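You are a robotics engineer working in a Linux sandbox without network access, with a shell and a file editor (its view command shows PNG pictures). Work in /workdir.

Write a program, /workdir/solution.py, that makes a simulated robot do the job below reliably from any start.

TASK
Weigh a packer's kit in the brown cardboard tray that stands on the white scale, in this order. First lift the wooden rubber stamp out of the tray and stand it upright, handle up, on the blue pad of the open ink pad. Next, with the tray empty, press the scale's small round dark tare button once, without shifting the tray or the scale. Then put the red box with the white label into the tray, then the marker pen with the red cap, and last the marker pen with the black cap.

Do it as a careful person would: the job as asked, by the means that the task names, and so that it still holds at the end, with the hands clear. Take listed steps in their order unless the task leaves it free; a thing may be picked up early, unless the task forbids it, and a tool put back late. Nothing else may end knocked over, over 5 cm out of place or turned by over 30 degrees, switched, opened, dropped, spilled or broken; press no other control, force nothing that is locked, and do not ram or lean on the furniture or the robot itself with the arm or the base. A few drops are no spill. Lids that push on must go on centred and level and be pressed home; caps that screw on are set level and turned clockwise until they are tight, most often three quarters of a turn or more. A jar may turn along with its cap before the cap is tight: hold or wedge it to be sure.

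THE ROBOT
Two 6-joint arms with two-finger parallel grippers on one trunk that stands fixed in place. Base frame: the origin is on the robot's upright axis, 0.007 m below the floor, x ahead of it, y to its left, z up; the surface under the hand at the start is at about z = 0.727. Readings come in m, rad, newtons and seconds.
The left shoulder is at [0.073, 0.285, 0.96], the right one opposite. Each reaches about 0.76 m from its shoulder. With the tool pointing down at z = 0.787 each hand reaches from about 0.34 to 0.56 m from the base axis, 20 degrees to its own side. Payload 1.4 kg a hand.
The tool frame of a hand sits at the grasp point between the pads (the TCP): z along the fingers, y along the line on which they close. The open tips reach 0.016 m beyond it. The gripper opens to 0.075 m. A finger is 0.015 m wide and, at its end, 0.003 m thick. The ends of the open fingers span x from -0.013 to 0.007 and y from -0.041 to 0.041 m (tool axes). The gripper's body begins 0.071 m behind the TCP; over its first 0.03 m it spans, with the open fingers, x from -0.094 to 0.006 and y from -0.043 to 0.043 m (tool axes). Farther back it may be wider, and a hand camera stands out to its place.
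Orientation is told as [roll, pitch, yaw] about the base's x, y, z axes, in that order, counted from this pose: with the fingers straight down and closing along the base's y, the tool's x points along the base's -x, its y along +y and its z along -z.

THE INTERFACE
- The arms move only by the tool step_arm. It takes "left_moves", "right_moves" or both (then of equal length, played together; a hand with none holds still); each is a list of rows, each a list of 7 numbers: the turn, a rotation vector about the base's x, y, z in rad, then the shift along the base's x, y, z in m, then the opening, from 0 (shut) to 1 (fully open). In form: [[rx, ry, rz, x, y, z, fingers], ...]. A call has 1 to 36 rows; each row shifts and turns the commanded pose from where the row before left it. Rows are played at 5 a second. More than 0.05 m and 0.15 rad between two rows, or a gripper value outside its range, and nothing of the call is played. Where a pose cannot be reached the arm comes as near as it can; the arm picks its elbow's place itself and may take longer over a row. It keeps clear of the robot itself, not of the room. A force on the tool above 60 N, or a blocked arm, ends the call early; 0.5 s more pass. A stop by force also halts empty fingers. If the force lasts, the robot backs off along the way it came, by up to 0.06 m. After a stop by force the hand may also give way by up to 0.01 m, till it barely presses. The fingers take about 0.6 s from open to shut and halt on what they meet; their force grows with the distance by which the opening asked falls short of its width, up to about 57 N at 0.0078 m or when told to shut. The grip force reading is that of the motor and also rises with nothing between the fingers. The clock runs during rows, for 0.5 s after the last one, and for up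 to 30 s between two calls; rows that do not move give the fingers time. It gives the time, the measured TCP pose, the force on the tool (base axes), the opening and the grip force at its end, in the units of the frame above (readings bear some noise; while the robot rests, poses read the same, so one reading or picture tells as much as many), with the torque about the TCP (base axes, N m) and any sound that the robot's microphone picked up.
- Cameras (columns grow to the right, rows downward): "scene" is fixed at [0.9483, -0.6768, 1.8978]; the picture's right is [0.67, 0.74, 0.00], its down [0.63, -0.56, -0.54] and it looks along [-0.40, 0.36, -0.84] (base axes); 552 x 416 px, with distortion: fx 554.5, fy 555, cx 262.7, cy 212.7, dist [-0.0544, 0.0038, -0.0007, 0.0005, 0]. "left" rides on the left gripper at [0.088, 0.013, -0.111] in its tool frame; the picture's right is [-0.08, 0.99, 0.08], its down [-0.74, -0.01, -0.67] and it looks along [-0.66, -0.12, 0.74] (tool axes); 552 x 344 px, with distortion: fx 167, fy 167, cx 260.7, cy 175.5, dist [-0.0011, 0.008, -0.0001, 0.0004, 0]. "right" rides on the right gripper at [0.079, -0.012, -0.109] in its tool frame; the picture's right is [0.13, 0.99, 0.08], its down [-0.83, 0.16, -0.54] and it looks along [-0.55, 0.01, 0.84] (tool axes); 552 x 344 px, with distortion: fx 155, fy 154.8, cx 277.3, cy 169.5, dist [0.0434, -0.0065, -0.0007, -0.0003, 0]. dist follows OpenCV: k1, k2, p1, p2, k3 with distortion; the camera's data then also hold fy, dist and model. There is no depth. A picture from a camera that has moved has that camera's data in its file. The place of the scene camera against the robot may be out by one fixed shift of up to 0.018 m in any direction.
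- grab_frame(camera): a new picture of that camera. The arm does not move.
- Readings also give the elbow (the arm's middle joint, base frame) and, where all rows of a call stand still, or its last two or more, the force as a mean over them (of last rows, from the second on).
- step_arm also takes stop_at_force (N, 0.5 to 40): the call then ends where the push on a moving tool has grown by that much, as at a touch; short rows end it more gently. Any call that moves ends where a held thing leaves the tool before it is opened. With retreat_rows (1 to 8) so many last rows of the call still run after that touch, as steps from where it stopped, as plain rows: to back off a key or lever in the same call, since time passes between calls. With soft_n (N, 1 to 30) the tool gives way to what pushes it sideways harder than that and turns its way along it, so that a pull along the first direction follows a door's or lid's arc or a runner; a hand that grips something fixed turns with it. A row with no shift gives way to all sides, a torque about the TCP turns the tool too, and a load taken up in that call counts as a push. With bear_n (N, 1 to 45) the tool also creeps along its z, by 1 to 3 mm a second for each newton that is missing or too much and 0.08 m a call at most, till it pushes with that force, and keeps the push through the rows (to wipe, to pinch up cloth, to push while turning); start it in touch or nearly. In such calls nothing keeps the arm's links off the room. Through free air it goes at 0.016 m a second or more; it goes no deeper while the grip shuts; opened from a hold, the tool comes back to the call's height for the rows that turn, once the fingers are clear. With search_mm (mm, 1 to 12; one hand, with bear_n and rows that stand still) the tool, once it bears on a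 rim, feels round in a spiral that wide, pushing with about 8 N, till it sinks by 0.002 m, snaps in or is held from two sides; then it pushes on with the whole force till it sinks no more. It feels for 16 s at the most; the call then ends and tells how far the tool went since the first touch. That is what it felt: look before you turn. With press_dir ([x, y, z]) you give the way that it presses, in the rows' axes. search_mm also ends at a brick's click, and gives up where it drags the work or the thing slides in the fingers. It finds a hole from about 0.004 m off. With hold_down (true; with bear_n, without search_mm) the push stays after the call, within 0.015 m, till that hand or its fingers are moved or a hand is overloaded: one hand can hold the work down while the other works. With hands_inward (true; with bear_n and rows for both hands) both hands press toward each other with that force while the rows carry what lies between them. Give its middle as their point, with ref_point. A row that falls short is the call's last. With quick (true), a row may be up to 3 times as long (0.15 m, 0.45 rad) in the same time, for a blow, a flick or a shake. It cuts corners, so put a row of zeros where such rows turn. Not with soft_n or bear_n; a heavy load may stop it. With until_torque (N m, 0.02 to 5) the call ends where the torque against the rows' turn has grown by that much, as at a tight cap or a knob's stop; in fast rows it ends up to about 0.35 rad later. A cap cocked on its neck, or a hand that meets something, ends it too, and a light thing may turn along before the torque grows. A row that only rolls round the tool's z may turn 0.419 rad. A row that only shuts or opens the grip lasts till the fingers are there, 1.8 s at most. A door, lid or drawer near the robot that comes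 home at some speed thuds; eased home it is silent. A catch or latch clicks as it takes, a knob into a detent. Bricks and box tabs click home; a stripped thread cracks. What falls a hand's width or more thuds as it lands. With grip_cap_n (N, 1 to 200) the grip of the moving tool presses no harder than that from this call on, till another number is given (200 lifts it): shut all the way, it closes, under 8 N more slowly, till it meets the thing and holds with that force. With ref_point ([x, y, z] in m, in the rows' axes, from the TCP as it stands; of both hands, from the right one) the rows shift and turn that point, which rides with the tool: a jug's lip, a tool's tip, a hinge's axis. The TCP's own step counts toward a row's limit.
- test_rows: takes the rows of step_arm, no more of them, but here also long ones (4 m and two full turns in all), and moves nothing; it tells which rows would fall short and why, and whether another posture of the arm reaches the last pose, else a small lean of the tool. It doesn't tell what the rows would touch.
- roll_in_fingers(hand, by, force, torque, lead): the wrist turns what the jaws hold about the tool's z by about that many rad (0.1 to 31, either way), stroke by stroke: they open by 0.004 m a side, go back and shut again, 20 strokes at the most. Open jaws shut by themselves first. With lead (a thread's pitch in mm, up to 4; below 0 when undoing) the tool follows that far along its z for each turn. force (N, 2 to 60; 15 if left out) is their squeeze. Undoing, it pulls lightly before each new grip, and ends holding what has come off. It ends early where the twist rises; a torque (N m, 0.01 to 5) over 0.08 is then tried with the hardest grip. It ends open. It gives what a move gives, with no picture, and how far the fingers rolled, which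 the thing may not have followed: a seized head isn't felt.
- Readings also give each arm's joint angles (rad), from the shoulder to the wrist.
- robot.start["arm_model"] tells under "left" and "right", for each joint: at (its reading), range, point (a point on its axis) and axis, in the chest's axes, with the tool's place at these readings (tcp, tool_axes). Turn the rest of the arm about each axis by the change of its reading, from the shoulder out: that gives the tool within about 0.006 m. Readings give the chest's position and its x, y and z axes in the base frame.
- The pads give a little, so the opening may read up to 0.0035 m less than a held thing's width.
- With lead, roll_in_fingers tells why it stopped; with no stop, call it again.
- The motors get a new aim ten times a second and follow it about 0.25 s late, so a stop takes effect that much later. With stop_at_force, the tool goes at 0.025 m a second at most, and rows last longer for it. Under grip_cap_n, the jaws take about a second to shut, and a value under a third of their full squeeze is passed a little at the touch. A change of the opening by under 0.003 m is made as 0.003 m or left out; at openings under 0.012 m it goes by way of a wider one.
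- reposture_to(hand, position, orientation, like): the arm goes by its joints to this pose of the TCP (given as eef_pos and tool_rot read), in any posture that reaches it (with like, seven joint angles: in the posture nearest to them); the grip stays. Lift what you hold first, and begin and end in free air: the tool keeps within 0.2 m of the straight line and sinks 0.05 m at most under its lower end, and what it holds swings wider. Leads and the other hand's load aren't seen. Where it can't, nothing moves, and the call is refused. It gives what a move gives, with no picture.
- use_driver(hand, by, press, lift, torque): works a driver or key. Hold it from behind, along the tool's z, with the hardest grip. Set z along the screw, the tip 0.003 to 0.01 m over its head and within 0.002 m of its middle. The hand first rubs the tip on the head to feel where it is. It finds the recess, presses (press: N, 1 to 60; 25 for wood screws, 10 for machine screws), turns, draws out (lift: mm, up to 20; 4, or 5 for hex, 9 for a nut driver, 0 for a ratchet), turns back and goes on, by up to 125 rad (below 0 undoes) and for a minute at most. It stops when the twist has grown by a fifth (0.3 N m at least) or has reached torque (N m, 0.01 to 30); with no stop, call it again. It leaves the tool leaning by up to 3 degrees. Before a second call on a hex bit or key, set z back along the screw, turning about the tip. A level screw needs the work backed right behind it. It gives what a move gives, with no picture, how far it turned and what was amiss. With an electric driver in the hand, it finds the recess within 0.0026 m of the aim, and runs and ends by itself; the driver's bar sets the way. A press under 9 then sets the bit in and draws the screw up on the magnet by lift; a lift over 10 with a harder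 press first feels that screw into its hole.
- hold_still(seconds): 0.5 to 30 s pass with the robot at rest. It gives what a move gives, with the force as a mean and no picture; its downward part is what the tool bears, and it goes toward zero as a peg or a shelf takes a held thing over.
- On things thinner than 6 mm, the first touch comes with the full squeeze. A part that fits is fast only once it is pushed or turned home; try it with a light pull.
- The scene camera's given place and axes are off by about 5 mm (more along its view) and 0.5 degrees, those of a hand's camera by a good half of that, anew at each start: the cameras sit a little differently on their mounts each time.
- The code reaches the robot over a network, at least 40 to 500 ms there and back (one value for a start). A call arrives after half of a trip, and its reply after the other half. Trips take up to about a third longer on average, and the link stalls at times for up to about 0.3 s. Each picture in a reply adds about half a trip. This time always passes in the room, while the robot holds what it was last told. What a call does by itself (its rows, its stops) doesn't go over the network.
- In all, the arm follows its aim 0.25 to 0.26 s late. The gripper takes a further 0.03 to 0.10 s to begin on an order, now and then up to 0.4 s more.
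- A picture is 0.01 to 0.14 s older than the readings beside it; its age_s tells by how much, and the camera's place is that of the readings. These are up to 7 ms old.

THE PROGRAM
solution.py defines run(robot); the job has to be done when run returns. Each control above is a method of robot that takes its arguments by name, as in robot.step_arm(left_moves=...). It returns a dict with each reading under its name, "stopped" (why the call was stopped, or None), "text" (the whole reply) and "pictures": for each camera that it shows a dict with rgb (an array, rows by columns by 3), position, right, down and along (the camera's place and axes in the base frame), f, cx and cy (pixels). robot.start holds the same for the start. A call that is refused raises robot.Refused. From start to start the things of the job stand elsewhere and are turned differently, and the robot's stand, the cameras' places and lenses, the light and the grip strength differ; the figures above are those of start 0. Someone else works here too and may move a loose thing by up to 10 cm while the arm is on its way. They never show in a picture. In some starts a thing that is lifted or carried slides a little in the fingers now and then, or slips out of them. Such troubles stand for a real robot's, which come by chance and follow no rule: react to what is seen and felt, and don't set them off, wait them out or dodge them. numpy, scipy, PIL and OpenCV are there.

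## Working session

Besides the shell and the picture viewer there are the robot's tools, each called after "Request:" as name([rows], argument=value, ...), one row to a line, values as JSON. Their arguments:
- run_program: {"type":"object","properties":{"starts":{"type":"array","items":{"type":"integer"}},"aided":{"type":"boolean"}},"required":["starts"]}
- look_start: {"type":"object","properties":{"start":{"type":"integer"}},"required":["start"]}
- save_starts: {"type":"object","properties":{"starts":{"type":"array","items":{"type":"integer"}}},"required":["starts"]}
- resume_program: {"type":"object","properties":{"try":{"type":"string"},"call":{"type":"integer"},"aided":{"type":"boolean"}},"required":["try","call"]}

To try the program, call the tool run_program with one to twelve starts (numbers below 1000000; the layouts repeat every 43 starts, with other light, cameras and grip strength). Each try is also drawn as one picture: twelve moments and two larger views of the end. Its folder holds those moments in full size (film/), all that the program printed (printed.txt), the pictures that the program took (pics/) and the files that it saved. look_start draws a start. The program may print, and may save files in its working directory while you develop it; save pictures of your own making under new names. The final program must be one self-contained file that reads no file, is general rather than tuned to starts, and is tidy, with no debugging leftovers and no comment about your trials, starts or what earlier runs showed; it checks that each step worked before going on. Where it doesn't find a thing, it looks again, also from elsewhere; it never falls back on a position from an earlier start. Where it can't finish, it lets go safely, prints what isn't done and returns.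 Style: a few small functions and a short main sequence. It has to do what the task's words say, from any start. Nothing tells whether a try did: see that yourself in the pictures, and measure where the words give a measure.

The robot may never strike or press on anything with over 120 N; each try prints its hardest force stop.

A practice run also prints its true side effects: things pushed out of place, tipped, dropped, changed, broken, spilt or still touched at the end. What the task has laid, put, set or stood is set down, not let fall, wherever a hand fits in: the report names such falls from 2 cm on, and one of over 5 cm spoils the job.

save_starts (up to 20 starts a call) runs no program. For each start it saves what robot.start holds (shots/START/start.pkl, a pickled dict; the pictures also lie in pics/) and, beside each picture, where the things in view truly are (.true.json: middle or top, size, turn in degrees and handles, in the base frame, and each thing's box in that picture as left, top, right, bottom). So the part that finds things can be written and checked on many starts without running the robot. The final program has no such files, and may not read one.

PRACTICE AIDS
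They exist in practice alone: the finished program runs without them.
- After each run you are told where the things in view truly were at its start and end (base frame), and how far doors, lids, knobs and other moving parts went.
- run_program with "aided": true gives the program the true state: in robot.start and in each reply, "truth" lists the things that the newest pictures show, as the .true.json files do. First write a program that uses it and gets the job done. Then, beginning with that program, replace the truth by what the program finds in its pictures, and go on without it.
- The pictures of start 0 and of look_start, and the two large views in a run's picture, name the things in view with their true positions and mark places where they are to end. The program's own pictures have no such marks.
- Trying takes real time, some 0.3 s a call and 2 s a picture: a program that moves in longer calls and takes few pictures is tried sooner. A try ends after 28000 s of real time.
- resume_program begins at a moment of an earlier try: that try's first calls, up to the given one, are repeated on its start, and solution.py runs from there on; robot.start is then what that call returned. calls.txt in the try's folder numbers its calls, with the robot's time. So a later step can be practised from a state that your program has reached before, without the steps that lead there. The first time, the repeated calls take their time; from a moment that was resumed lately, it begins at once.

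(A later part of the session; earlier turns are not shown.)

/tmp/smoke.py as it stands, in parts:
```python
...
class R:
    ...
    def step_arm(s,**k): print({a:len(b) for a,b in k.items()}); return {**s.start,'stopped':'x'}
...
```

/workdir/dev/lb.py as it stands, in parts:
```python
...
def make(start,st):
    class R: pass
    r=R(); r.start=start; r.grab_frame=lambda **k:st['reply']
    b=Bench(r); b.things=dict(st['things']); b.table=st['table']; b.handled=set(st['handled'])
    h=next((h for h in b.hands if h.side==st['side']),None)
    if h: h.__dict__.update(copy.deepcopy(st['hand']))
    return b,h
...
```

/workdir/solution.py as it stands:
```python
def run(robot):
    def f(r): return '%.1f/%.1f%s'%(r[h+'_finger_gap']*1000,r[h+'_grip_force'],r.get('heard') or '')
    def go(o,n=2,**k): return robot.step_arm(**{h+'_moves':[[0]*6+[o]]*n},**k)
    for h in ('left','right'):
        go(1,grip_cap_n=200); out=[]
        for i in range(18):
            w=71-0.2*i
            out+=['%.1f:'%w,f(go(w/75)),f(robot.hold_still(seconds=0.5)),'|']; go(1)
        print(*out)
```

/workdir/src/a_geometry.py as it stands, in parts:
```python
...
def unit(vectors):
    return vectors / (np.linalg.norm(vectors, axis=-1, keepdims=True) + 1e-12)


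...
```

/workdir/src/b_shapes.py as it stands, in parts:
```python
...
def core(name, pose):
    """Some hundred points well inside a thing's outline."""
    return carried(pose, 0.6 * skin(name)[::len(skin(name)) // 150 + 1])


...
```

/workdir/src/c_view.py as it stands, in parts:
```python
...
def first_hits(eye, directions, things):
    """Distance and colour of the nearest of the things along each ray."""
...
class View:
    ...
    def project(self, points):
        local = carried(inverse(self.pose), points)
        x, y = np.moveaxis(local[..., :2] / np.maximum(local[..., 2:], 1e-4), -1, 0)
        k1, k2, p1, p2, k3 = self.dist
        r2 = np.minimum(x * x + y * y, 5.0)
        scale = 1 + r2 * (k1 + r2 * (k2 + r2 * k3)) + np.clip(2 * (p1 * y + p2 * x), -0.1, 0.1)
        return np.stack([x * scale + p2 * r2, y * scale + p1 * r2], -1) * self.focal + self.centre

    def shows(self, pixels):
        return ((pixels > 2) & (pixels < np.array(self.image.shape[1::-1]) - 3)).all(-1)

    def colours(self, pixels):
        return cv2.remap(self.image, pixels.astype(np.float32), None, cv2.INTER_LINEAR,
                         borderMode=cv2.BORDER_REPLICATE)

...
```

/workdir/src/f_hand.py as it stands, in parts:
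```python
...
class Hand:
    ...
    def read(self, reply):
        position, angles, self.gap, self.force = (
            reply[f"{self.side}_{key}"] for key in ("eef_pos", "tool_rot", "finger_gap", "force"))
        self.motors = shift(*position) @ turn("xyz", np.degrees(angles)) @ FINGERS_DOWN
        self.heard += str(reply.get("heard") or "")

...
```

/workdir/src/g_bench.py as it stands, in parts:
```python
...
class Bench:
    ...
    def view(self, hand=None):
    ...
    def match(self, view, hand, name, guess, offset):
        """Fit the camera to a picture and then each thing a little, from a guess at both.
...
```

Request:
resume_program(try="012_start2", call=65)

```text
start 2: the program ran to its end; ended at 282 s after 110 calls; force stops 0; side effects: bag box broken; the hand isn't clear of bag box; picture: runs/016_start2/film.png
truly, at the start (base frame, m): rubber stamp middle [0.34, 0.005, 0.779], turned 101.0 degrees; ink pad top [0.285, 0.239, 0.732], turned 90.0 degrees; packing scale tare button middle [0.24, -0.07, 0.737], slid to -0.0 (shut 0.0, open 0.002); sealed box of zip bags middle [0.326, -0.212, 0.736], turned -92.0 degrees; packing tray middle [0.34, 0.005, 0.761], turned 101.0 degrees; marker pen middle [0.645, -0.18, 0.727], turned -100.0 degrees; marker pen middle [0.438, 0.267, 0.727], turned -138.0 degrees; packing scale middle [0.315, 0.0, 0.727], turned -79.0 degrees; ink pad middle [0.249, 0.239, 0.726], turned 90.0 degrees
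truly, at the end (base frame, m): rubber stamp middle [0.286, 0.238, 0.771], turned 90.0 degrees; ink pad top [0.285, 0.239, 0.732], turned 90.0 degrees; packing scale tare button middle [0.24, -0.07, 0.737], slid to -0.0 (shut 0.0, open 0.002); sealed box of zip bags middle [0.327, -0.218, 0.736], turned -92.0 degrees; packing tray middle [0.34, 0.005, 0.761], turned 101.0 degrees; marker pen middle [0.645, -0.18, 0.727], turned -100.0 degrees; marker pen middle [0.438, 0.267, 0.727], turned -138.0 degrees; packing scale middle [0.315, 0.0, 0.727], turned -79.0 degrees; ink pad middle [0.249, 0.239, 0.726], turned 90.0 degrees
truly, parts that move: packing scale tare button slides from 0 (shut) to 2 (open) mm: -0 at the start, -0 to -0 on the way, -0 at the end
71.0: 70.7/0.2 70.7/0.0 | 70.8: 70.7/0.0 70.7/0.2 | 70.6: 70.7/0.1 70.7/0.0 | 70.4: 70.7/0.1 70.7/0.1 | 70.2: 69.8/0.1 69.8/0.0 | 70.0: 69.8/0.1 69.8/0.0 | 69.8: 69.8/0.2 69.8/0.1 | 69.6: 69.8/0.1 69.8/0.1 | 69.4: 69.8/0.1 69.8/0.0 | 69.2: 68.8/0.1 68.8/0.0 | 69.0: 68.8/0.1 68.8/0.0 | 68.8: 68.8/0.1 68.8/0.1 | 68.6: 68.8/0.1 68.8/0.2 | 68.4: 68.8/0.0 68.8/0.1 | 68.2: 67.9/0.1 67.9/0.1 | 68.0: 67.9/0.2 67.9/0.1 | 67.8: 67.9/0.2 67.9/0.1 | 67.6: 67.9/0.0 67.9/0.0 |
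71.0: 70.9/0.0 70.9/0.0 | 70.8: 70.9/0.0 70.9/0.0 | 70.6: 70.9/0.3 70.9/0.4 | 70.4: 70.0/0.3 70.0/0.1 | 70.2: 70.0/0.1 70.0/0.1 | 70.0: 70.0/0.5 70.0/0.3 | 69.8: 70.0/0.5 70.0/0.8 | 69.6: 70.0/0.0 70.0/0.2 | 69.4: 69.3/1.7 69.3/2.0 | 69.2: 69.3/1.8 69.3/1.2 | 69.0: 68.8/0.0crack 68.8/0.0 | 68.8: 68.8/0.1 68.8/0.1 | 68.6: 68.8/0.1 68.8/0.0 | 68.4: 68.8/0.0 68.8/0.0 | 68.2: 67.9/0.0 67.9/0.0 | 68.0: 67.9/0.0 67.9/0.1 | 67.8: 67.9/0.0 67.9/0.1 | 67.6: 67.9/0.1 67.9/0.0 |
```

```bash
cd /workdir && python - <<'E'
import pickle
L=pickle.load(open('runs/012_start2/log.pkl','rb'))
rows=[L[i][1]['right_moves'] for i in (79,80,81)]
open('solution.py','w').write('ROWS=%r\n'%rows+'''
def run(robot):
    h='right'
    def f(r): return '%.1f/%.1f%s %s z%.1f'%(r[h+'_finger_gap']*1000,r[h+'_grip_force'],r.get('heard') or '',r[h+'_force'],r[h+'_eef_pos'][2]*1000)
    for rows in ROWS+[[[0,0,0,0,0,-0.003,0],[0]*7]]*4+[[[0,0,0,0,0.003,0,0],[0]*7]]*3:
        print(f(robot.step_arm(right_moves=rows,grip_cap_n=3.5)))
''')
E
```

```text
(no output)
```

Request:
resume_program(try="012_start2", call=78)

```text
start 2: the program ran to its end; ended at 164 s after 10 calls; force stops 0; side effects: bag box is still touched; picture: runs/017_start2/film.png
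truly, at the start (base frame, m): rubber stamp middle [0.34, 0.005, 0.779], turned 101.0 degrees; ink pad top [0.285, 0.239, 0.732], turned 90.0 degrees; packing scale tare button middle [0.24, -0.07, 0.737], slid to -0.0 (shut 0.0, open 0.002); sealed box of zip bags middle [0.326, -0.212, 0.736], turned -92.0 degrees; packing tray middle [0.34, 0.005, 0.761], turned 101.0 degrees; marker pen middle [0.645, -0.18, 0.727], turned -100.0 degrees; marker pen middle [0.438, 0.267, 0.727], turned -138.0 degrees; packing scale middle [0.315, 0.0, 0.727], turned -79.0 degrees; ink pad middle [0.249, 0.239, 0.726], turned 90.0 degrees
truly, at the end (base frame, m): rubber stamp middle [0.286, 0.238, 0.771], turned 90.0 degrees; ink pad top [0.285, 0.239, 0.732], turned 90.0 degrees; packing scale tare button middle [0.24, -0.07, 0.737], slid to -0.0 (shut 0.0, open 0.002); sealed box of zip bags middle [0.327, 0.001, 0.758], turned 11.0 degrees; packing tray middle [0.34, 0.005, 0.761], turned 101.0 degrees; marker pen middle [0.645, -0.18, 0.727], turned -100.0 degrees; marker pen middle [0.438, 0.267, 0.727], turned -138.0 degrees; packing scale middle [0.315, 0.0, 0.727], turned -79.0 degrees; ink pad middle [0.249, 0.239, 0.726], turned 90.0 degrees
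truly, parts that move: packing scale tare button slides from 0 (shut) to 2 (open) mm: -0 at the start, -0 to -0 on the way, -0 at the end
68.8/3.5 [0.7, 0.9, 0.6] z783.9
68.8/3.5 [2.9, 3.0, 1.9] z779.0
68.8/3.9 [2.2, 1.5, 2.4] z778.8
68.8/3.6 [1.6, 0.9, 3.7] z778.7
68.8/3.5 [2.3, 2.3, 4.7] z778.6
68.8/3.4 [2.4, 3.5, 5.4] z778.2
68.9/4.3 [2.1, 3.8, 7.6] z777.6
68.8/4.0 [-2.7, -4.4, 8.4] z777.4
68.8/4.0 [-3.1, -4.6, 5.9] z777.3
68.8/3.8 [-3.1, -5.9, 6.3] z777.3
```

```bash
cd /workdir && export OMP_NUM_THREADS=1 OPENBLAS_NUM_THREADS=1
grep -n "red pen" runs/012_start5/trace.txt | cut -c1-200 | head -16; head -3 runs/012_start5/trace.txt | cut -c1-330; python dev/dump.py 012_start5
```

```text
1:survey [] 0.7310696394500555 {'tray': '(390 22 749|87 -0 0)', 'ink pad': '(424 243 745|118 -0 0)', 'box': '(352 -243 749|24 0 0)', 'red pen': '(609 -247 740|-33 0 -0)', 'black pen': '(539 342 740|17
40:109 PLAN red pen ('right', '(-2 0 10|180 30 180)', array([ 10.,  23., -20., -40.]))
41:111 look right red pen True 0/1 red0.87 (610 -246 740|-33 0 -0) err[-0.3 -0.4 2.1 -2.6 -4.9 17.5]
42:114 look right red pen False 4/5 8/10 red0.32 (610 -246 740|-33 0 -0) err[-0.3 -0.4 2.1 -2.6 -4.9 17.5]
43:While bringing the red pen: the right hand's camera does not show the red pen
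45:121 look right red pen True 0/1 red0.89 (610 -246 740|-33 0 -0) err[0.7 0.7 2.0 -3.3 -5.5 19.3]
46:121 PLAN red pen ('right', '(-2 0 10|180 30 180)', array([ 10.,  23., -21., -41.]))
48:125 look right red pen True 0/1 red0.85 (610 -245 740|-33 0 -0) err[0.5 -0.8 1.7 -3.2 -8.3 17.0]
49:128 look right red pen False 4/5 8/10 red0.31 (610 -245 740|-33 0 -0) err[0.5 -0.8 1.7 -3.2 -8.3 17.0]
50:While bringing the red pen: the right hand's camera does not show the red pen
52:136 look right red pen True 0/1 red0.88 (610 -245 740|-33 0 -0) err[1.4 0.2 2.0 -3.9 -7.1 19.5]
53:136 PLAN red pen ('right', '(-2 0 10|180 30 180)', array([ 10.,  22., -22., -41.]))
55:140 look right red pen True 0/1 red0.86 (610 -245 740|-33 0 -0) err[1.2 -1.5 1.7 -3.4 -9.4 16.2]
56:143 look right red pen False 2/5 1/10 red0.18 (610 -245 740|-33 0 -0) err[1.2 -1.5 1.7 -3.4 -9.4 16.2]
57:While bringing the red pen: the right hand's camera does not show the red pen
59:150 look right red pen True 0/1 red0.90 (610 -245 740|-33 0 -0) err[1.8 -1.9 1.7 -4.8 -9.7 16.3]
survey [] 0.7310696394500555 {'tray': '(390 22 749|87 -0 0)', 'ink pad': '(424 243 745|118 -0 0)', 'box': '(352 -243 749|24 0 0)', 'red pen': '(609 -247 740|-33 0 -0)', 'black pen': '(539 342 740|173 -0 -0)', 'scale': '(389 22 749|87 -0 0)', 'stamp': '(390 22 792|87 -0 0)'}
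2 look left tray True 0/1 tra0.93 ink0.93 box0.94 red0.23 bla0.38 sca0.77 sta0.77 (389 23 749|87 -0 -0) err[-1.4 -3.7 6.7 -13.2 -15.3 26.5]
3 look right tray True 0/1 tra0.85 ink0.96 box0.96 bla0.89 sca0.89 sta0.78 (389 21 749|87 -0 -0) err[-0.1 0.4 0.7 -6.5 -9.7 23.0]
/workdir/runs/012_start5 42
```

```bash
cd /workdir && export OMP_NUM_THREADS=1 OPENBLAS_NUM_THREADS=1 && cat dev/lb.py && python dev/ls.py 012_start5:111 012_start5:114 012_start5:143 | grep -v '^  '
```

```text
"""lb.py sigma every: perturbed-look benchmark"""
import sys,pickle,glob,copy,time,numpy as np
from multiprocessing import Pool
exec(''.join(open(f).read() for f in sorted(glob.glob('/workdir/src/*.py'))))
sig=float(sys.argv[1]); every=int(sys.argv[2]); pat=sys.argv[3] if len(sys.argv)>3 else '*'
def make(start,st):
    class R: pass
    r=R(); r.start=start; r.grab_frame=lambda **k:st['reply']
    b=Bench(r); b.things=dict(st['things']); b.table=st['table']; b.handled=set(st['handled'])
    h=next((h for h in b.hands if h.side==st['side']),None)
    if h: h.__dict__.update(copy.deepcopy(st['hand']))
    return b,h
def one(a):
    f,start,st=a
    if not st['side']: return
    rng=np.random.default_rng(st['n']); b,h=make(start,st); n=st['name']
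    h.error=h.error+sig*rng.normal(size=6)*[.03,.03,.03,.008,.008,.006]
    t=time.process_time(); ok=b.look(h,n,*st['args']); t=time.process_time()-t
    ref=inverse(twisted(h.motors,st['after']))@st['things_after'][n]; got=inverse(h.pose)@b.things[n]
    d=np.linalg.norm((inverse(ref)-inverse(got))[:3,3])*1000
    if (ok!=st['ok'] or (ok and d>4)) and np.linalg.norm(ref[:3,3])<.2: print(f[-14:-4],st['n'],n,'was',st['ok'],'now',ok,'%.1f'%d,flush=True)
    return (ok,d,t) if np.linalg.norm(ref[:3,3])<.2 else None
if __name__=='__main__':
    jobs=[(f,s,st) for f in sorted(glob.glob('/workdir/looks/'+pat+'.pkl')) for s,o in [pickle.load(open(f,'rb'))] for st in o][::every]
    R=np.array([r for r in Pool(2).map(one,jobs,1) if r])
    print(len(R),'unseen',(R[:,0]==0).sum(),'off>4',((R[:,0]==1)&(R[:,1]>4)).sum(),'median',np.median(R[:,1]),'time',R[:,2].mean())
012_start5:111 True
012_start5:114 False
012_start5:143 False
```

View /workdir/view/t.png

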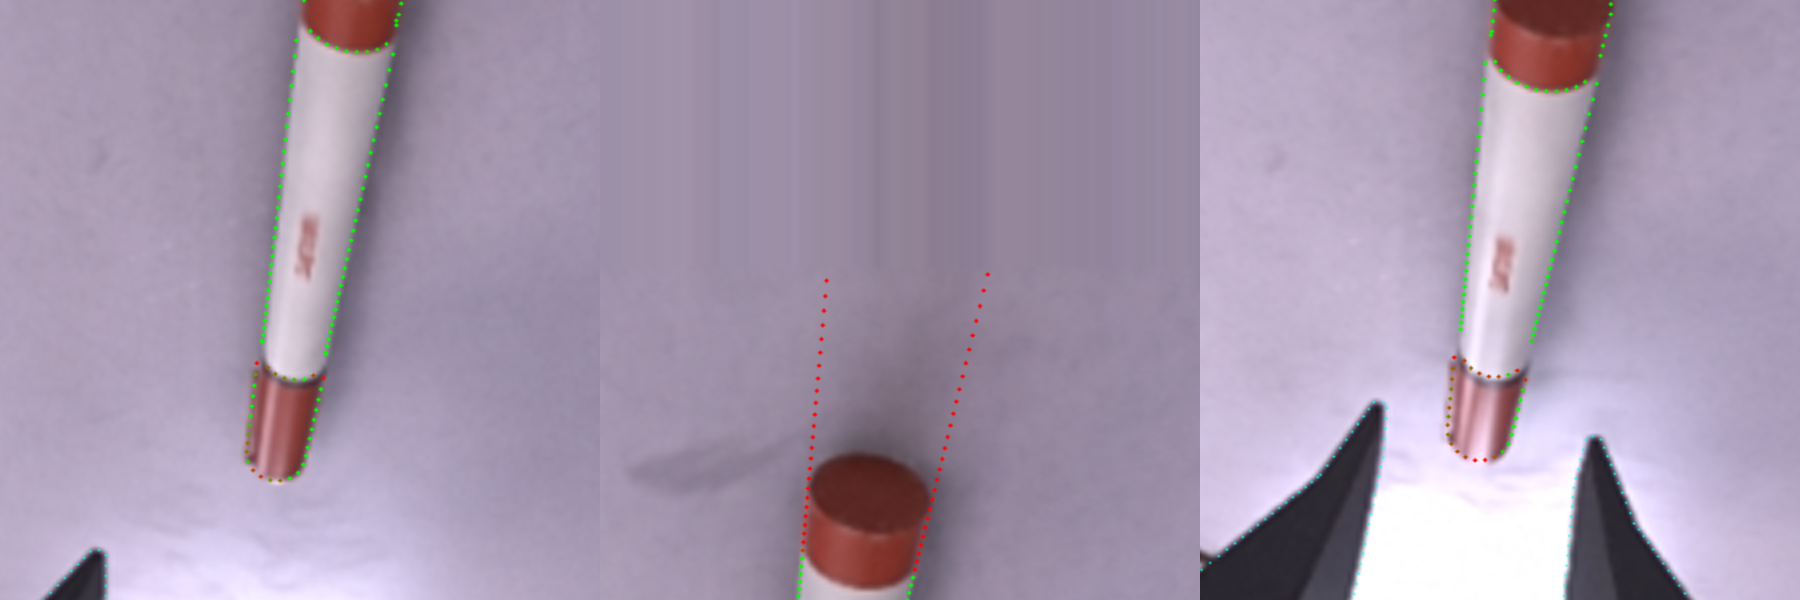

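```bash
cd /workdir && export OMP_NUM_THREADS=1 OPENBLAS_NUM_THREADS=1 && cat > /tmp/a.py <<'E'
import sys; sys.argv=['',0,1]
exec(open('/workdir/dev/lb.py').read().split('def one')[0])
np.set_printoptions(suppress=True,precision=2,linewidth=200)
start,o=pickle.load(open('/workdir/looks/012_start5.pkl','rb'))
for n in (111,114,143):
    st=[s for s in o if s['n']==n][0]; b,h=make(start,st); view=b.view(h)[0]; name='red pen'
    _,sc,things,_=b.match(view,h,name,{},np.eye(4))
    points = core(name, things[name]); points = points[view.shows(view.project(points))]
    depth,colour=first_hits(view.eye, unit(points - view.eye), {name: things[name]})
    c=view.colours(view.project(points)[None])[0]
    for i in np.unique(colour):
        m=colour==i; e=np.sum((hue(c[m])-hue(PALETTE[i]))**2,1)
        med=np.median(c[m],0); g=med-max(med.mean()-PALETTE[i].mean(),0)
        print(n,COLOUR_NAMES[i],m.sum(),med,np.percentile(e,[10,20,30,50]),'deglared',np.sum((hue(g)-hue(PALETTE[i]))**2).round(2),sc[name])
E
python /tmp/a.py
```

```text
111 white 87 [1.34 1.36 1.23] [0. 0. 0. 0.] deglared 0.0 0.8703194885928429
111 red 17 [1.01 0.65 0.56] [0.06 0.07 0.07 0.08] deglared 0.08 0.8703194885928429
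114 white 90 [1.3  1.34 1.23] [0. 0. 0. 0.] deglared 0.0 0.2691098617715271
114 red 14 [1.15 0.96 0.9 ] [0.05 0.12 0.2  0.24] deglared 0.2 0.2691098617715271
143 white 91 [1.28 1.32 1.22] [0. 0. 0. 0.] deglared 0.0 0.18555699244699742
143 red 13 [1.23 0.99 0.93] [0.06 0.12 0.23 0.26] deglared 0.16 0.18555699244699742
```

```bash
cd /workdir && for s in 0 3; do echo == $s; sed -e 's/ err\[[^]]*\]//' runs/012_start$s/trace.txt | awk '/click/{p=1} p' | cut -c1-150; done
```

```text
== 0
   ! 52 {'heard': 'click'}
53 PLAN box ('right', '(0 0 21|-90 0 180)', array([-24.,   1.,  -0.,  81.]))
55   fingers 0.0749 F [0.5, 0.7, -1.7] t 103.9
57 look right box True 0/1 tra0.83 box0.98 red0.89 sca0.53 (339 -477 751|-37 -0 -0)
60 look right box True 0/1 tra0.31 box0.98 red0.62 sca0.28 (338 -476 751|-37 -0 -0)
66   crept [0.2 0.4 -0.2 -1.7 0.1 -1.2] F [-1.0, -1.2, 0.6]
68   fingers 0.0689 F [-0.3, -0.8, 0.1] t 126.3
71 look right tray True 3/5 1/2 tra0.55 ink0.56 bla0.84 sca0.97 box0.85 (410 -259 752|-4 -0 -0) (-1 -0 25|-90 2 -179)
74 look right tray True 0/1 tra0.91 ink0.52 sca0.13 sta0.33 box0.85 (412 -253 752|-8 0 0) (-1 0 24|-90 1 -178)
76 look right tray True 0/1 tra0.91 ink0.61 sta0.29 box0.88 (414 -254 752|-7 0 0) (-1 0 25|-90 1 -179)
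80 look right tray True 0/1 tra0.93 ink0.57 sca0.14 sta0.46 box0.90 (419 -255 752|-6 0 0) (-5 0 25|-90 0 -162)
While bringing the box: the box cannot be set down as it is held
83 look right tray True 2/5 1/2 tra0.93 ink0.87 sca0.97 sta0.67 box0.98 (420 -255 752|86 0 0) (-5 0 25|-90 1 -162)
86 look right tray True 0/1 tra0.94 ink0.83 sca0.96 sta0.38 box0.98 (421 -254 752|86 0 0) (-5 0 26|-90 1 -162)
89 look right tray True 0/1 tra0.95 ink0.78 sca0.97 box0.98 (421 -253 752|86 0 0) (-5 0 26|-89 1 -162)
93 look right tray True 0/1 tra0.97 ink0.21 sca0.89 box0.98 (422 -254 752|85 0 0) (-5 0 25|-90 1 -162)
98   crept [0.2 0.0 -0.1 -0.6 0.5 -3.0] F [-0.7, 0.5, 7.3]
100   fingers 0.0749 F [-0.2, -0.2, 2.2] t 177.2
104 look right box True 0/1 tra0.95 ink0.85 sca0.96 sta0.44 box0.98 (358 -421 751|-90 0 0)
104 PLAN box ('right', '(0 0 21|-90 0 180)', array([-18.,   0.,   1.,  23.]))
106 look right box True 0/1 tra0.94 ink0.79 red0.79 sca0.97 sta0.69 box0.97 (360 -422 751|-89 -0 0)
109 look right box True 0/1 tra0.96 ink0.22 bla0.31 sca0.96 sta0.60 box0.98 (360 -421 751|-89 0 0)
115   crept [-0.1 0.1 -0.2 -0.2 -0.5 -0.3] F [-3.8, 1.0, 1.1]
117   fingers 0.0686 F [-4.3, 1.3, 1.6] t 200.0
120 look right tray True 0/1 tra0.84 ink0.52 bla0.91 sca0.97 box0.88 (421 -254 752|86 0 0) (0 1 20|-90 0 -180)
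122 look right tray True 0/1 tra0.84 ink0.55 bla0.78 sca0.97 box0.90 (421 -254 752|86 0 0) (0 1 21|-90 0 -180)
125 look right tray True 0/1 tra0.90 ink0.27 bla0.77 sca0.98 box0.95 (420 -255 752|86 0 0) (-0 0 21|-90 1 -179)
127 look right tray True 0/1 tra0.92 bla0.70 sca0.93 box0.89 (421 -255 752|86 0 0) (0 0 21|-90 1 -179)
132   crept [0.2 -0.0 0.1 0.3 0.3 -2.4] F [-0.3, 0.3, 7.4]
134   fingers 0.0749 F [-0.7, -0.1, 2.1] t 223.0
138 look right box True 0/1 tra0.86 ink0.62 bla0.89 sca0.97 box0.87 (406 -254 773|-4 0 0)
138 PLAN red pen ('right', '(0 2 10|180 0 -168)', array([-12.,  11.,   3., 109.]))
140 look right red pen True 0/1 tra0.60 red0.94 sca0.93 (613 -466 743|93 0 -0)
144 look right red pen True 0/1 tra0.71 red0.95 sca0.80 (613 -467 743|93 0 -0)
147   crept [0.0 0.2 0.1 -0.2 0.9 1.1] F [8.4, -1.5, 0.7]
150   fingers 0.0161 F [2.2, -1.1, 1.4] t 248.1
153 look right tray True 0/1 tra0.88 bla0.82 sca0.95 box0.57 red0.85 (420 -255 752|86 0 0) (-0 -0 9|-179 -1 -168)
156 look right tray True 0/1 tra0.84 ink0.14 bla0.85 sca0.98 box0.75 red0.84 (421 -255 752|86 0 0) (-0 -0 9|-179 -1 -168)
159 look right tray True 0/5 0/1 tra0.82 bla0.87 sca0.95 box0.83 red0.86 (425 -254 752|86 0 0) (-0 -0 9|-180 -1 -169)
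161 look right tray True 2/5 1/2 tra0.83 bla0.84 sca0.83 box0.83 red0.68 (423 -254 752|86 -0 -0) (-1 0 10|-179 -0 -170)
163   crept [-0.1 -0.1 0.1 0.5 0.1 -1.1] F [-0.5, 0.5, 0.9]
165   fingers 0.0231 F [0.7, 1.1, 1.1] t 272.8
169 look right red pen True 1/5 0/1 tra0.84 ink0.36 bla0.88 sca0.98 box0.81 red0.80 (466 -257 766|86 -0 0)
169 PLAN black pen ('right', '(0 -8 11|-180 0 146)', array([ 17.,  35.,   0., -86.]))
171   fingers 0.0749 F [0.1, -0.4, -2.3] t 283.0
174 look right black pen True 0/1 tra0.81 ink0.28 bla0.94 sca0.94 (673 -70 743|-71 0 0)
177 look right black pen True 0/1 bla0.88 (672 -70 743|-71 0 0)
180   crept [0.1 -0.0 0.1 -1.1 -0.6 -0.1] F [-8.3, -3.1, 1.6]
182   fingers 0.0159 F [-8.0, -1.5, 1.8] t 304.5
185 look right tray True 0/1 tra0.96 sca0.98 box0.83 red0.80 bla0.61 (423 -253 752|86 -0 -0) (-2 -0 20|-178 3 148)
187 look right tray True 0/1 tra0.83 sca0.98 box0.72 red0.58 bla0.87 (423 -253 752|86 -0 -0) (0 -1 16|-179 -0 147)
190 look right tray True 0/1 tra0.91 sca0.97 box0.84 red0.58 bla0.79 (424 -254 752|86 -0 -0) (0 -1 16|-179 -0 148)
192 look right tray True 0/1 tra0.93 sca0.92 box0.73 red0.48 bla0.74 (423 -254 752|86 -0 -0) (-0 -0 17|-179 0 148)
194   crept [-0.1 -0.1 0.0 -0.1 0.5 -1.3] F [-2.6, -1.7, 0.4]
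196   fingers 0.0229 F [-1.6, -1.7, 0.7] t 325.2
200 look right black pen True 12/15 0/2 tra0.97 sca0.98 box0.76 red0.79 bla0.76 (455 -258 764|-92 -4 -0)
202 look None stamp True 3/5 0/4 tra0.72 ink0.90 sca0.96 sta0.49 box0.78 bla0.66 (490 -7 787|37 -0 -0) None
203 look None box True 1/5 0/5 tra0.72 ink0.89 sca0.96 sta0.48 box0.78 bla0.64 (407 -252 773|-4 0 -0) None
204 look None red pen False 0/5 0/6 tra0.76 ink0.89 sca0.96 sta0.48 box0.71 bla0.64 (475 -258 764|87 -0 0) None
205 look None black pen True 4/15 0/2 tra0.74 ink0.89 sca0.96 sta0.50 box0.76 bla0.66 (452 -257 764|-91 -4 -0) None
Done.
calls 205 robot time 343.8 cpu 54
== 3
   ! 53 {'heard': 'click'}
54 PLAN box ('right', '(0 0 21|90 0 -180)', array([19.,  0.,  3., 29.]))
56   fingers 0.0751 F [2.2, 0.8, -1.3] t 96.7
58 look right box True 0/1 tra0.46 ink0.29 box0.98 sca0.94 sta0.77 (366 -221 735|135 0 -0)
62 look right box True 0/1 tra0.19 ink0.28 box0.97 sca0.91 sta0.63 (367 -222 735|136 0 -0)
68   crept [-0.1 0.0 -0.1 -0.5 -0.6 -0.3] F [-0.1, 0.6, 1.2]
70   fingers 0.0697 F [2.6, 0.5, 2.1] t 116.6
73 look right tray True 0/1 tra0.92 ink0.36 sca0.98 sta0.22 box0.69 (383 39 736|-82 0 0) (-0 0 20|90 -0 180)
76 look right tray True 0/1 tra0.88 ink0.59 sca0.97 box0.70 (383 39 736|-82 0 0) (-0 0 20|90 -0 180)
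80 look right tray True 0/1 tra0.87 ink0.41 sca0.98 box0.72 (383 39 736|-82 0 0) (-1 0 20|90 -0 180)
83 look right tray True 0/1 tra0.86 ink0.12 sca0.94 box0.79 (384 39 736|-81 0 0) (-0 0 20|90 -0 180)
91   crept [-0.0 0.2 -0.0 -0.0 -0.6 0.1] F [1.1, 3.2, 6.6]
93   fingers 0.0747 F [-0.7, -0.3, 2.2] t 144.6
98 look right box True 3/5 1/5 tra0.86 ink0.90 sca0.97 box0.69 (368 37 760|-171 -0 0)
98 PLAN red pen ('right', '(-1 0 10|-0 20 180)', array([ 13.,  17.,  -9., -34.]))
100 look right red pen True 0/1 red0.82 (575 -191 727|156 -0 -0)
103 look right red pen True 3/5 0/2 red0.71 (574 -191 727|156 -0 -0)
111   crept [0.0 -0.0 0.1 -0.7 0.6 -1.5] F [2.1, 2.0, 6.5]
113   fingers 0.0162 F [-1.9, -0.5, 5.8] t 185.4
116 look right tray True 2/5 1/2 tra0.59 ink0.49 bla0.84 sca0.90 box0.78 red0.87 (381 39 736|99 -0 0) (5 1 11|0 20 177)
120 look right tray True 2/5 1/2 tra0.67 ink0.47 bla0.84 sca0.95 box0.76 red0.91 (381 38 736|-81 -0 -0) (6 1 9|0 21 176)
123 look right tray True 0/5 0/2 tra0.60 ink0.28 bla0.86 sca0.93 box0.84 red0.89 (381 38 736|-81 -0 -0) (6 1 9|0 21 175)
126 look right tray True 4/5 0/2 tra0.51 ink0.20 bla0.81 sca0.94 box0.71 red0.58 (381 38 736|-81 -0 -0) (4 1 11|0 21 175)
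128   crept [0.2 0.0 -0.1 0.7 0.6 -0.4] F [-1.1, -1.4, 2.0]
130   fingers 0.0232 F [1.4, 0.1, 0.9] t 219.7
134 look right red pen True 0/1 tra0.63 ink0.76 bla0.83 sca0.92 box0.78 red0.84 (424 34 757|-82 -2 1)
134 PLAN black pen ('left', '(0 0 9|180 0 180)', array([  6.,  -1.,  -1., -21.]))
137   fingers 0.0751 F [-2.3, -1.0, -0.6] t 235.3
139 look left black pen True 0/1 tra0.84 ink0.62 bla0.93 sca0.94 red0.42 (494 363 727|-16 -0 -0)
142 look left black pen True 0/1 tra0.81 ink0.69 bla0.90 sca0.95 (493 361 727|-16 -0 -0)
145   crept [-0.1 -0.1 0.2 -1.2 0.2 -1.0] F [-5.2, 0.0, 1.2]
147   fingers 0.0162 F [-3.9, 0.3, 1.1] t 252.0
150 look left tray True 0/1 tra0.87 sca0.96 box0.70 bla0.79 (382 36 736|-81 -0 -0) (4 0 8|179 -2 180)
154 look left tray True 0/1 tra0.91 sca0.95 box0.81 bla0.73 (382 34 736|-81 -0 -0) (4 0 8|179 -2 180)
156 look left tray True 0/1 tra0.89 sca0.94 box0.84 bla0.71 (382 33 736|-81 -0 -0) (4 0 9|179 -2 180)
159 look left tray True 0/1 tra0.92 sca0.91 box0.83 bla0.59 (383 33 736|-81 -0 -0) (4 -0 8|180 -2 179)
161   crept [0.3 0.1 0.0 -0.0 0.4 -0.7] F [1.6, -1.2, -0.2]
163   fingers 0.0232 F [1.0, -1.4, 0.9] t 275.2
167 look left black pen False 12/15 0/2 tra0.90 sca0.96 box0.82 (428 41 766|-81 -6 1)
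169   fingers 0.0751 F [-1.4, 0.5, -1.6] t 290.3
171 look left black pen False 6/15 0/2 tra0.96 sca0.27 box0.88 red0.50 (429 42 768|-83 -7 2)
173 look None black pen False 7/15 1/10 tra0.78 ink0.90 sca0.88 sta0.54 box0.86 bla0.35 (429 42 768|-83 -7 2) None
174 look left black pen True 0/15 0/2 tra0.97 ink0.95 sca0.95 sta0.55 box0.75 bla0.69 (426 46 769|-79 -2 0)
175 look None stamp True 4/5 1/4 tra0.84 ink0.91 sca0.88 sta0.63 box0.88 bla0.59 (293 252 757|168 0 0) None
176 look None box True 0/1 tra0.84 ink0.90 sca0.88 sta0.63 box0.87 bla0.59 (370 34 760|-171 -0 0) None
177 look None red pen False 0/5 2/10 tra0.83 ink0.91 sca0.88 sta0.62 box0.88 bla0.59 (426 36 757|-82 -2 1) None
178 look None black pen True 4/15 0/2 tra0.85 ink0.89 sca0.88 sta0.62 box0.87 bla0.59 (426 45 769|-79 -2 0) None
Done.
calls 178 robot time 310.0 cpu 71
```

```bash
cd /workdir && export OMP_NUM_THREADS=1 OPENBLAS_NUM_THREADS=1 && (python dev/dump.py 012_start0 012_start6 & python dev/dump.py 012_start3 012_start8; wait) && sed -i 's/ s=4$/ s=float(__import__("os").environ.get("Z",4))/' dev/ls.py && Z=2 python dev/ls.py 012_start0:71 012_start3:116 012_start3:126
```

```text
/workdir/runs/012_start3 39
/workdir/runs/012_start8 41
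/workdir/runs/012_start0 47
/workdir/runs/012_start6 39
  4.53 0.43 [0. 0. 0.] [0. 0. 0.] [ 1. -0. -0.]
  4.55 0.44 [0. 0. 0.] [ 0. -0.  0.] [ 1.  0. -0.]
  4.54 0.44 [0. 0. 0.] [-0.  0. -0.] [ 1. -0.  0.]
  4.57 0.45 [0. 0. 0.] [ 0. -0. -0.] [ 1. -0. -0.]
  4.54 0.44 [0. 0. 0.] [ 0. -0.  0.] [ 1. -0.  0.]
  4.59 0.44 [ 0. -0.  0.] [0. 0. 0.] [ 1. -0. -0.]
  4.68 0.55 [-17.   2.  -0.] [ 0.  0. -0.] [ 1. -0.  0.]
012_start0:71 True
  5.25 0.59 [-0. -0.  0.] [-0.  0.  0.] [ 1.  0. -0.]
  5.30 0.60 [-0. -0.  0.] [0. 0. 0.] [ 1. -0. -0.]
  5.32 0.60 [-0. -0.  0.] [ 0. -0.  0.] [ 1. -0. -0.]
  5.20 0.59 [-0. -0.  0.] [ 0. -0.  0.] [ 1. -0. -0.]
  5.32 0.60 [-0. -0.  0.] [-0. -0.  0.] [1. 0. 0.]
  5.40 0.59 [0. 0. 0.] [0. 0. 0.] [ 1.  0. -0.]
  5.43 0.59 [-0. -1. -0.] [-0.  0.  0.] [ 1.  0. -0.]
012_start3:116 True
  4.27 0.51 [0. 0. 0.] [-0.  0.  0.] [ 1. -0.  0.]
  4.29 0.51 [0. 0. 0.] [-0. -0.  0.] [ 1. -0. -0.]
  4.27 0.51 [0. 0. 0.] [-0. -0.  0.] [ 1.  0. -0.]
  2.74 0.11 [0. 0. 0.] [0. 0. 0.] [ 1. -0.  0.]
  4.29 0.51 [0. 0. 0.] [ 0.  0. -0.] [ 1. -0.  0.]
  4.29 0.51 [0. 0. 0.] [-0.  0.  0.] [ 1.  0. -0.]
  2.28 0.08 [ -88. -136.    0.] [0. 0. 0.] [1. 0. 0.]
012_start3:126 True
```

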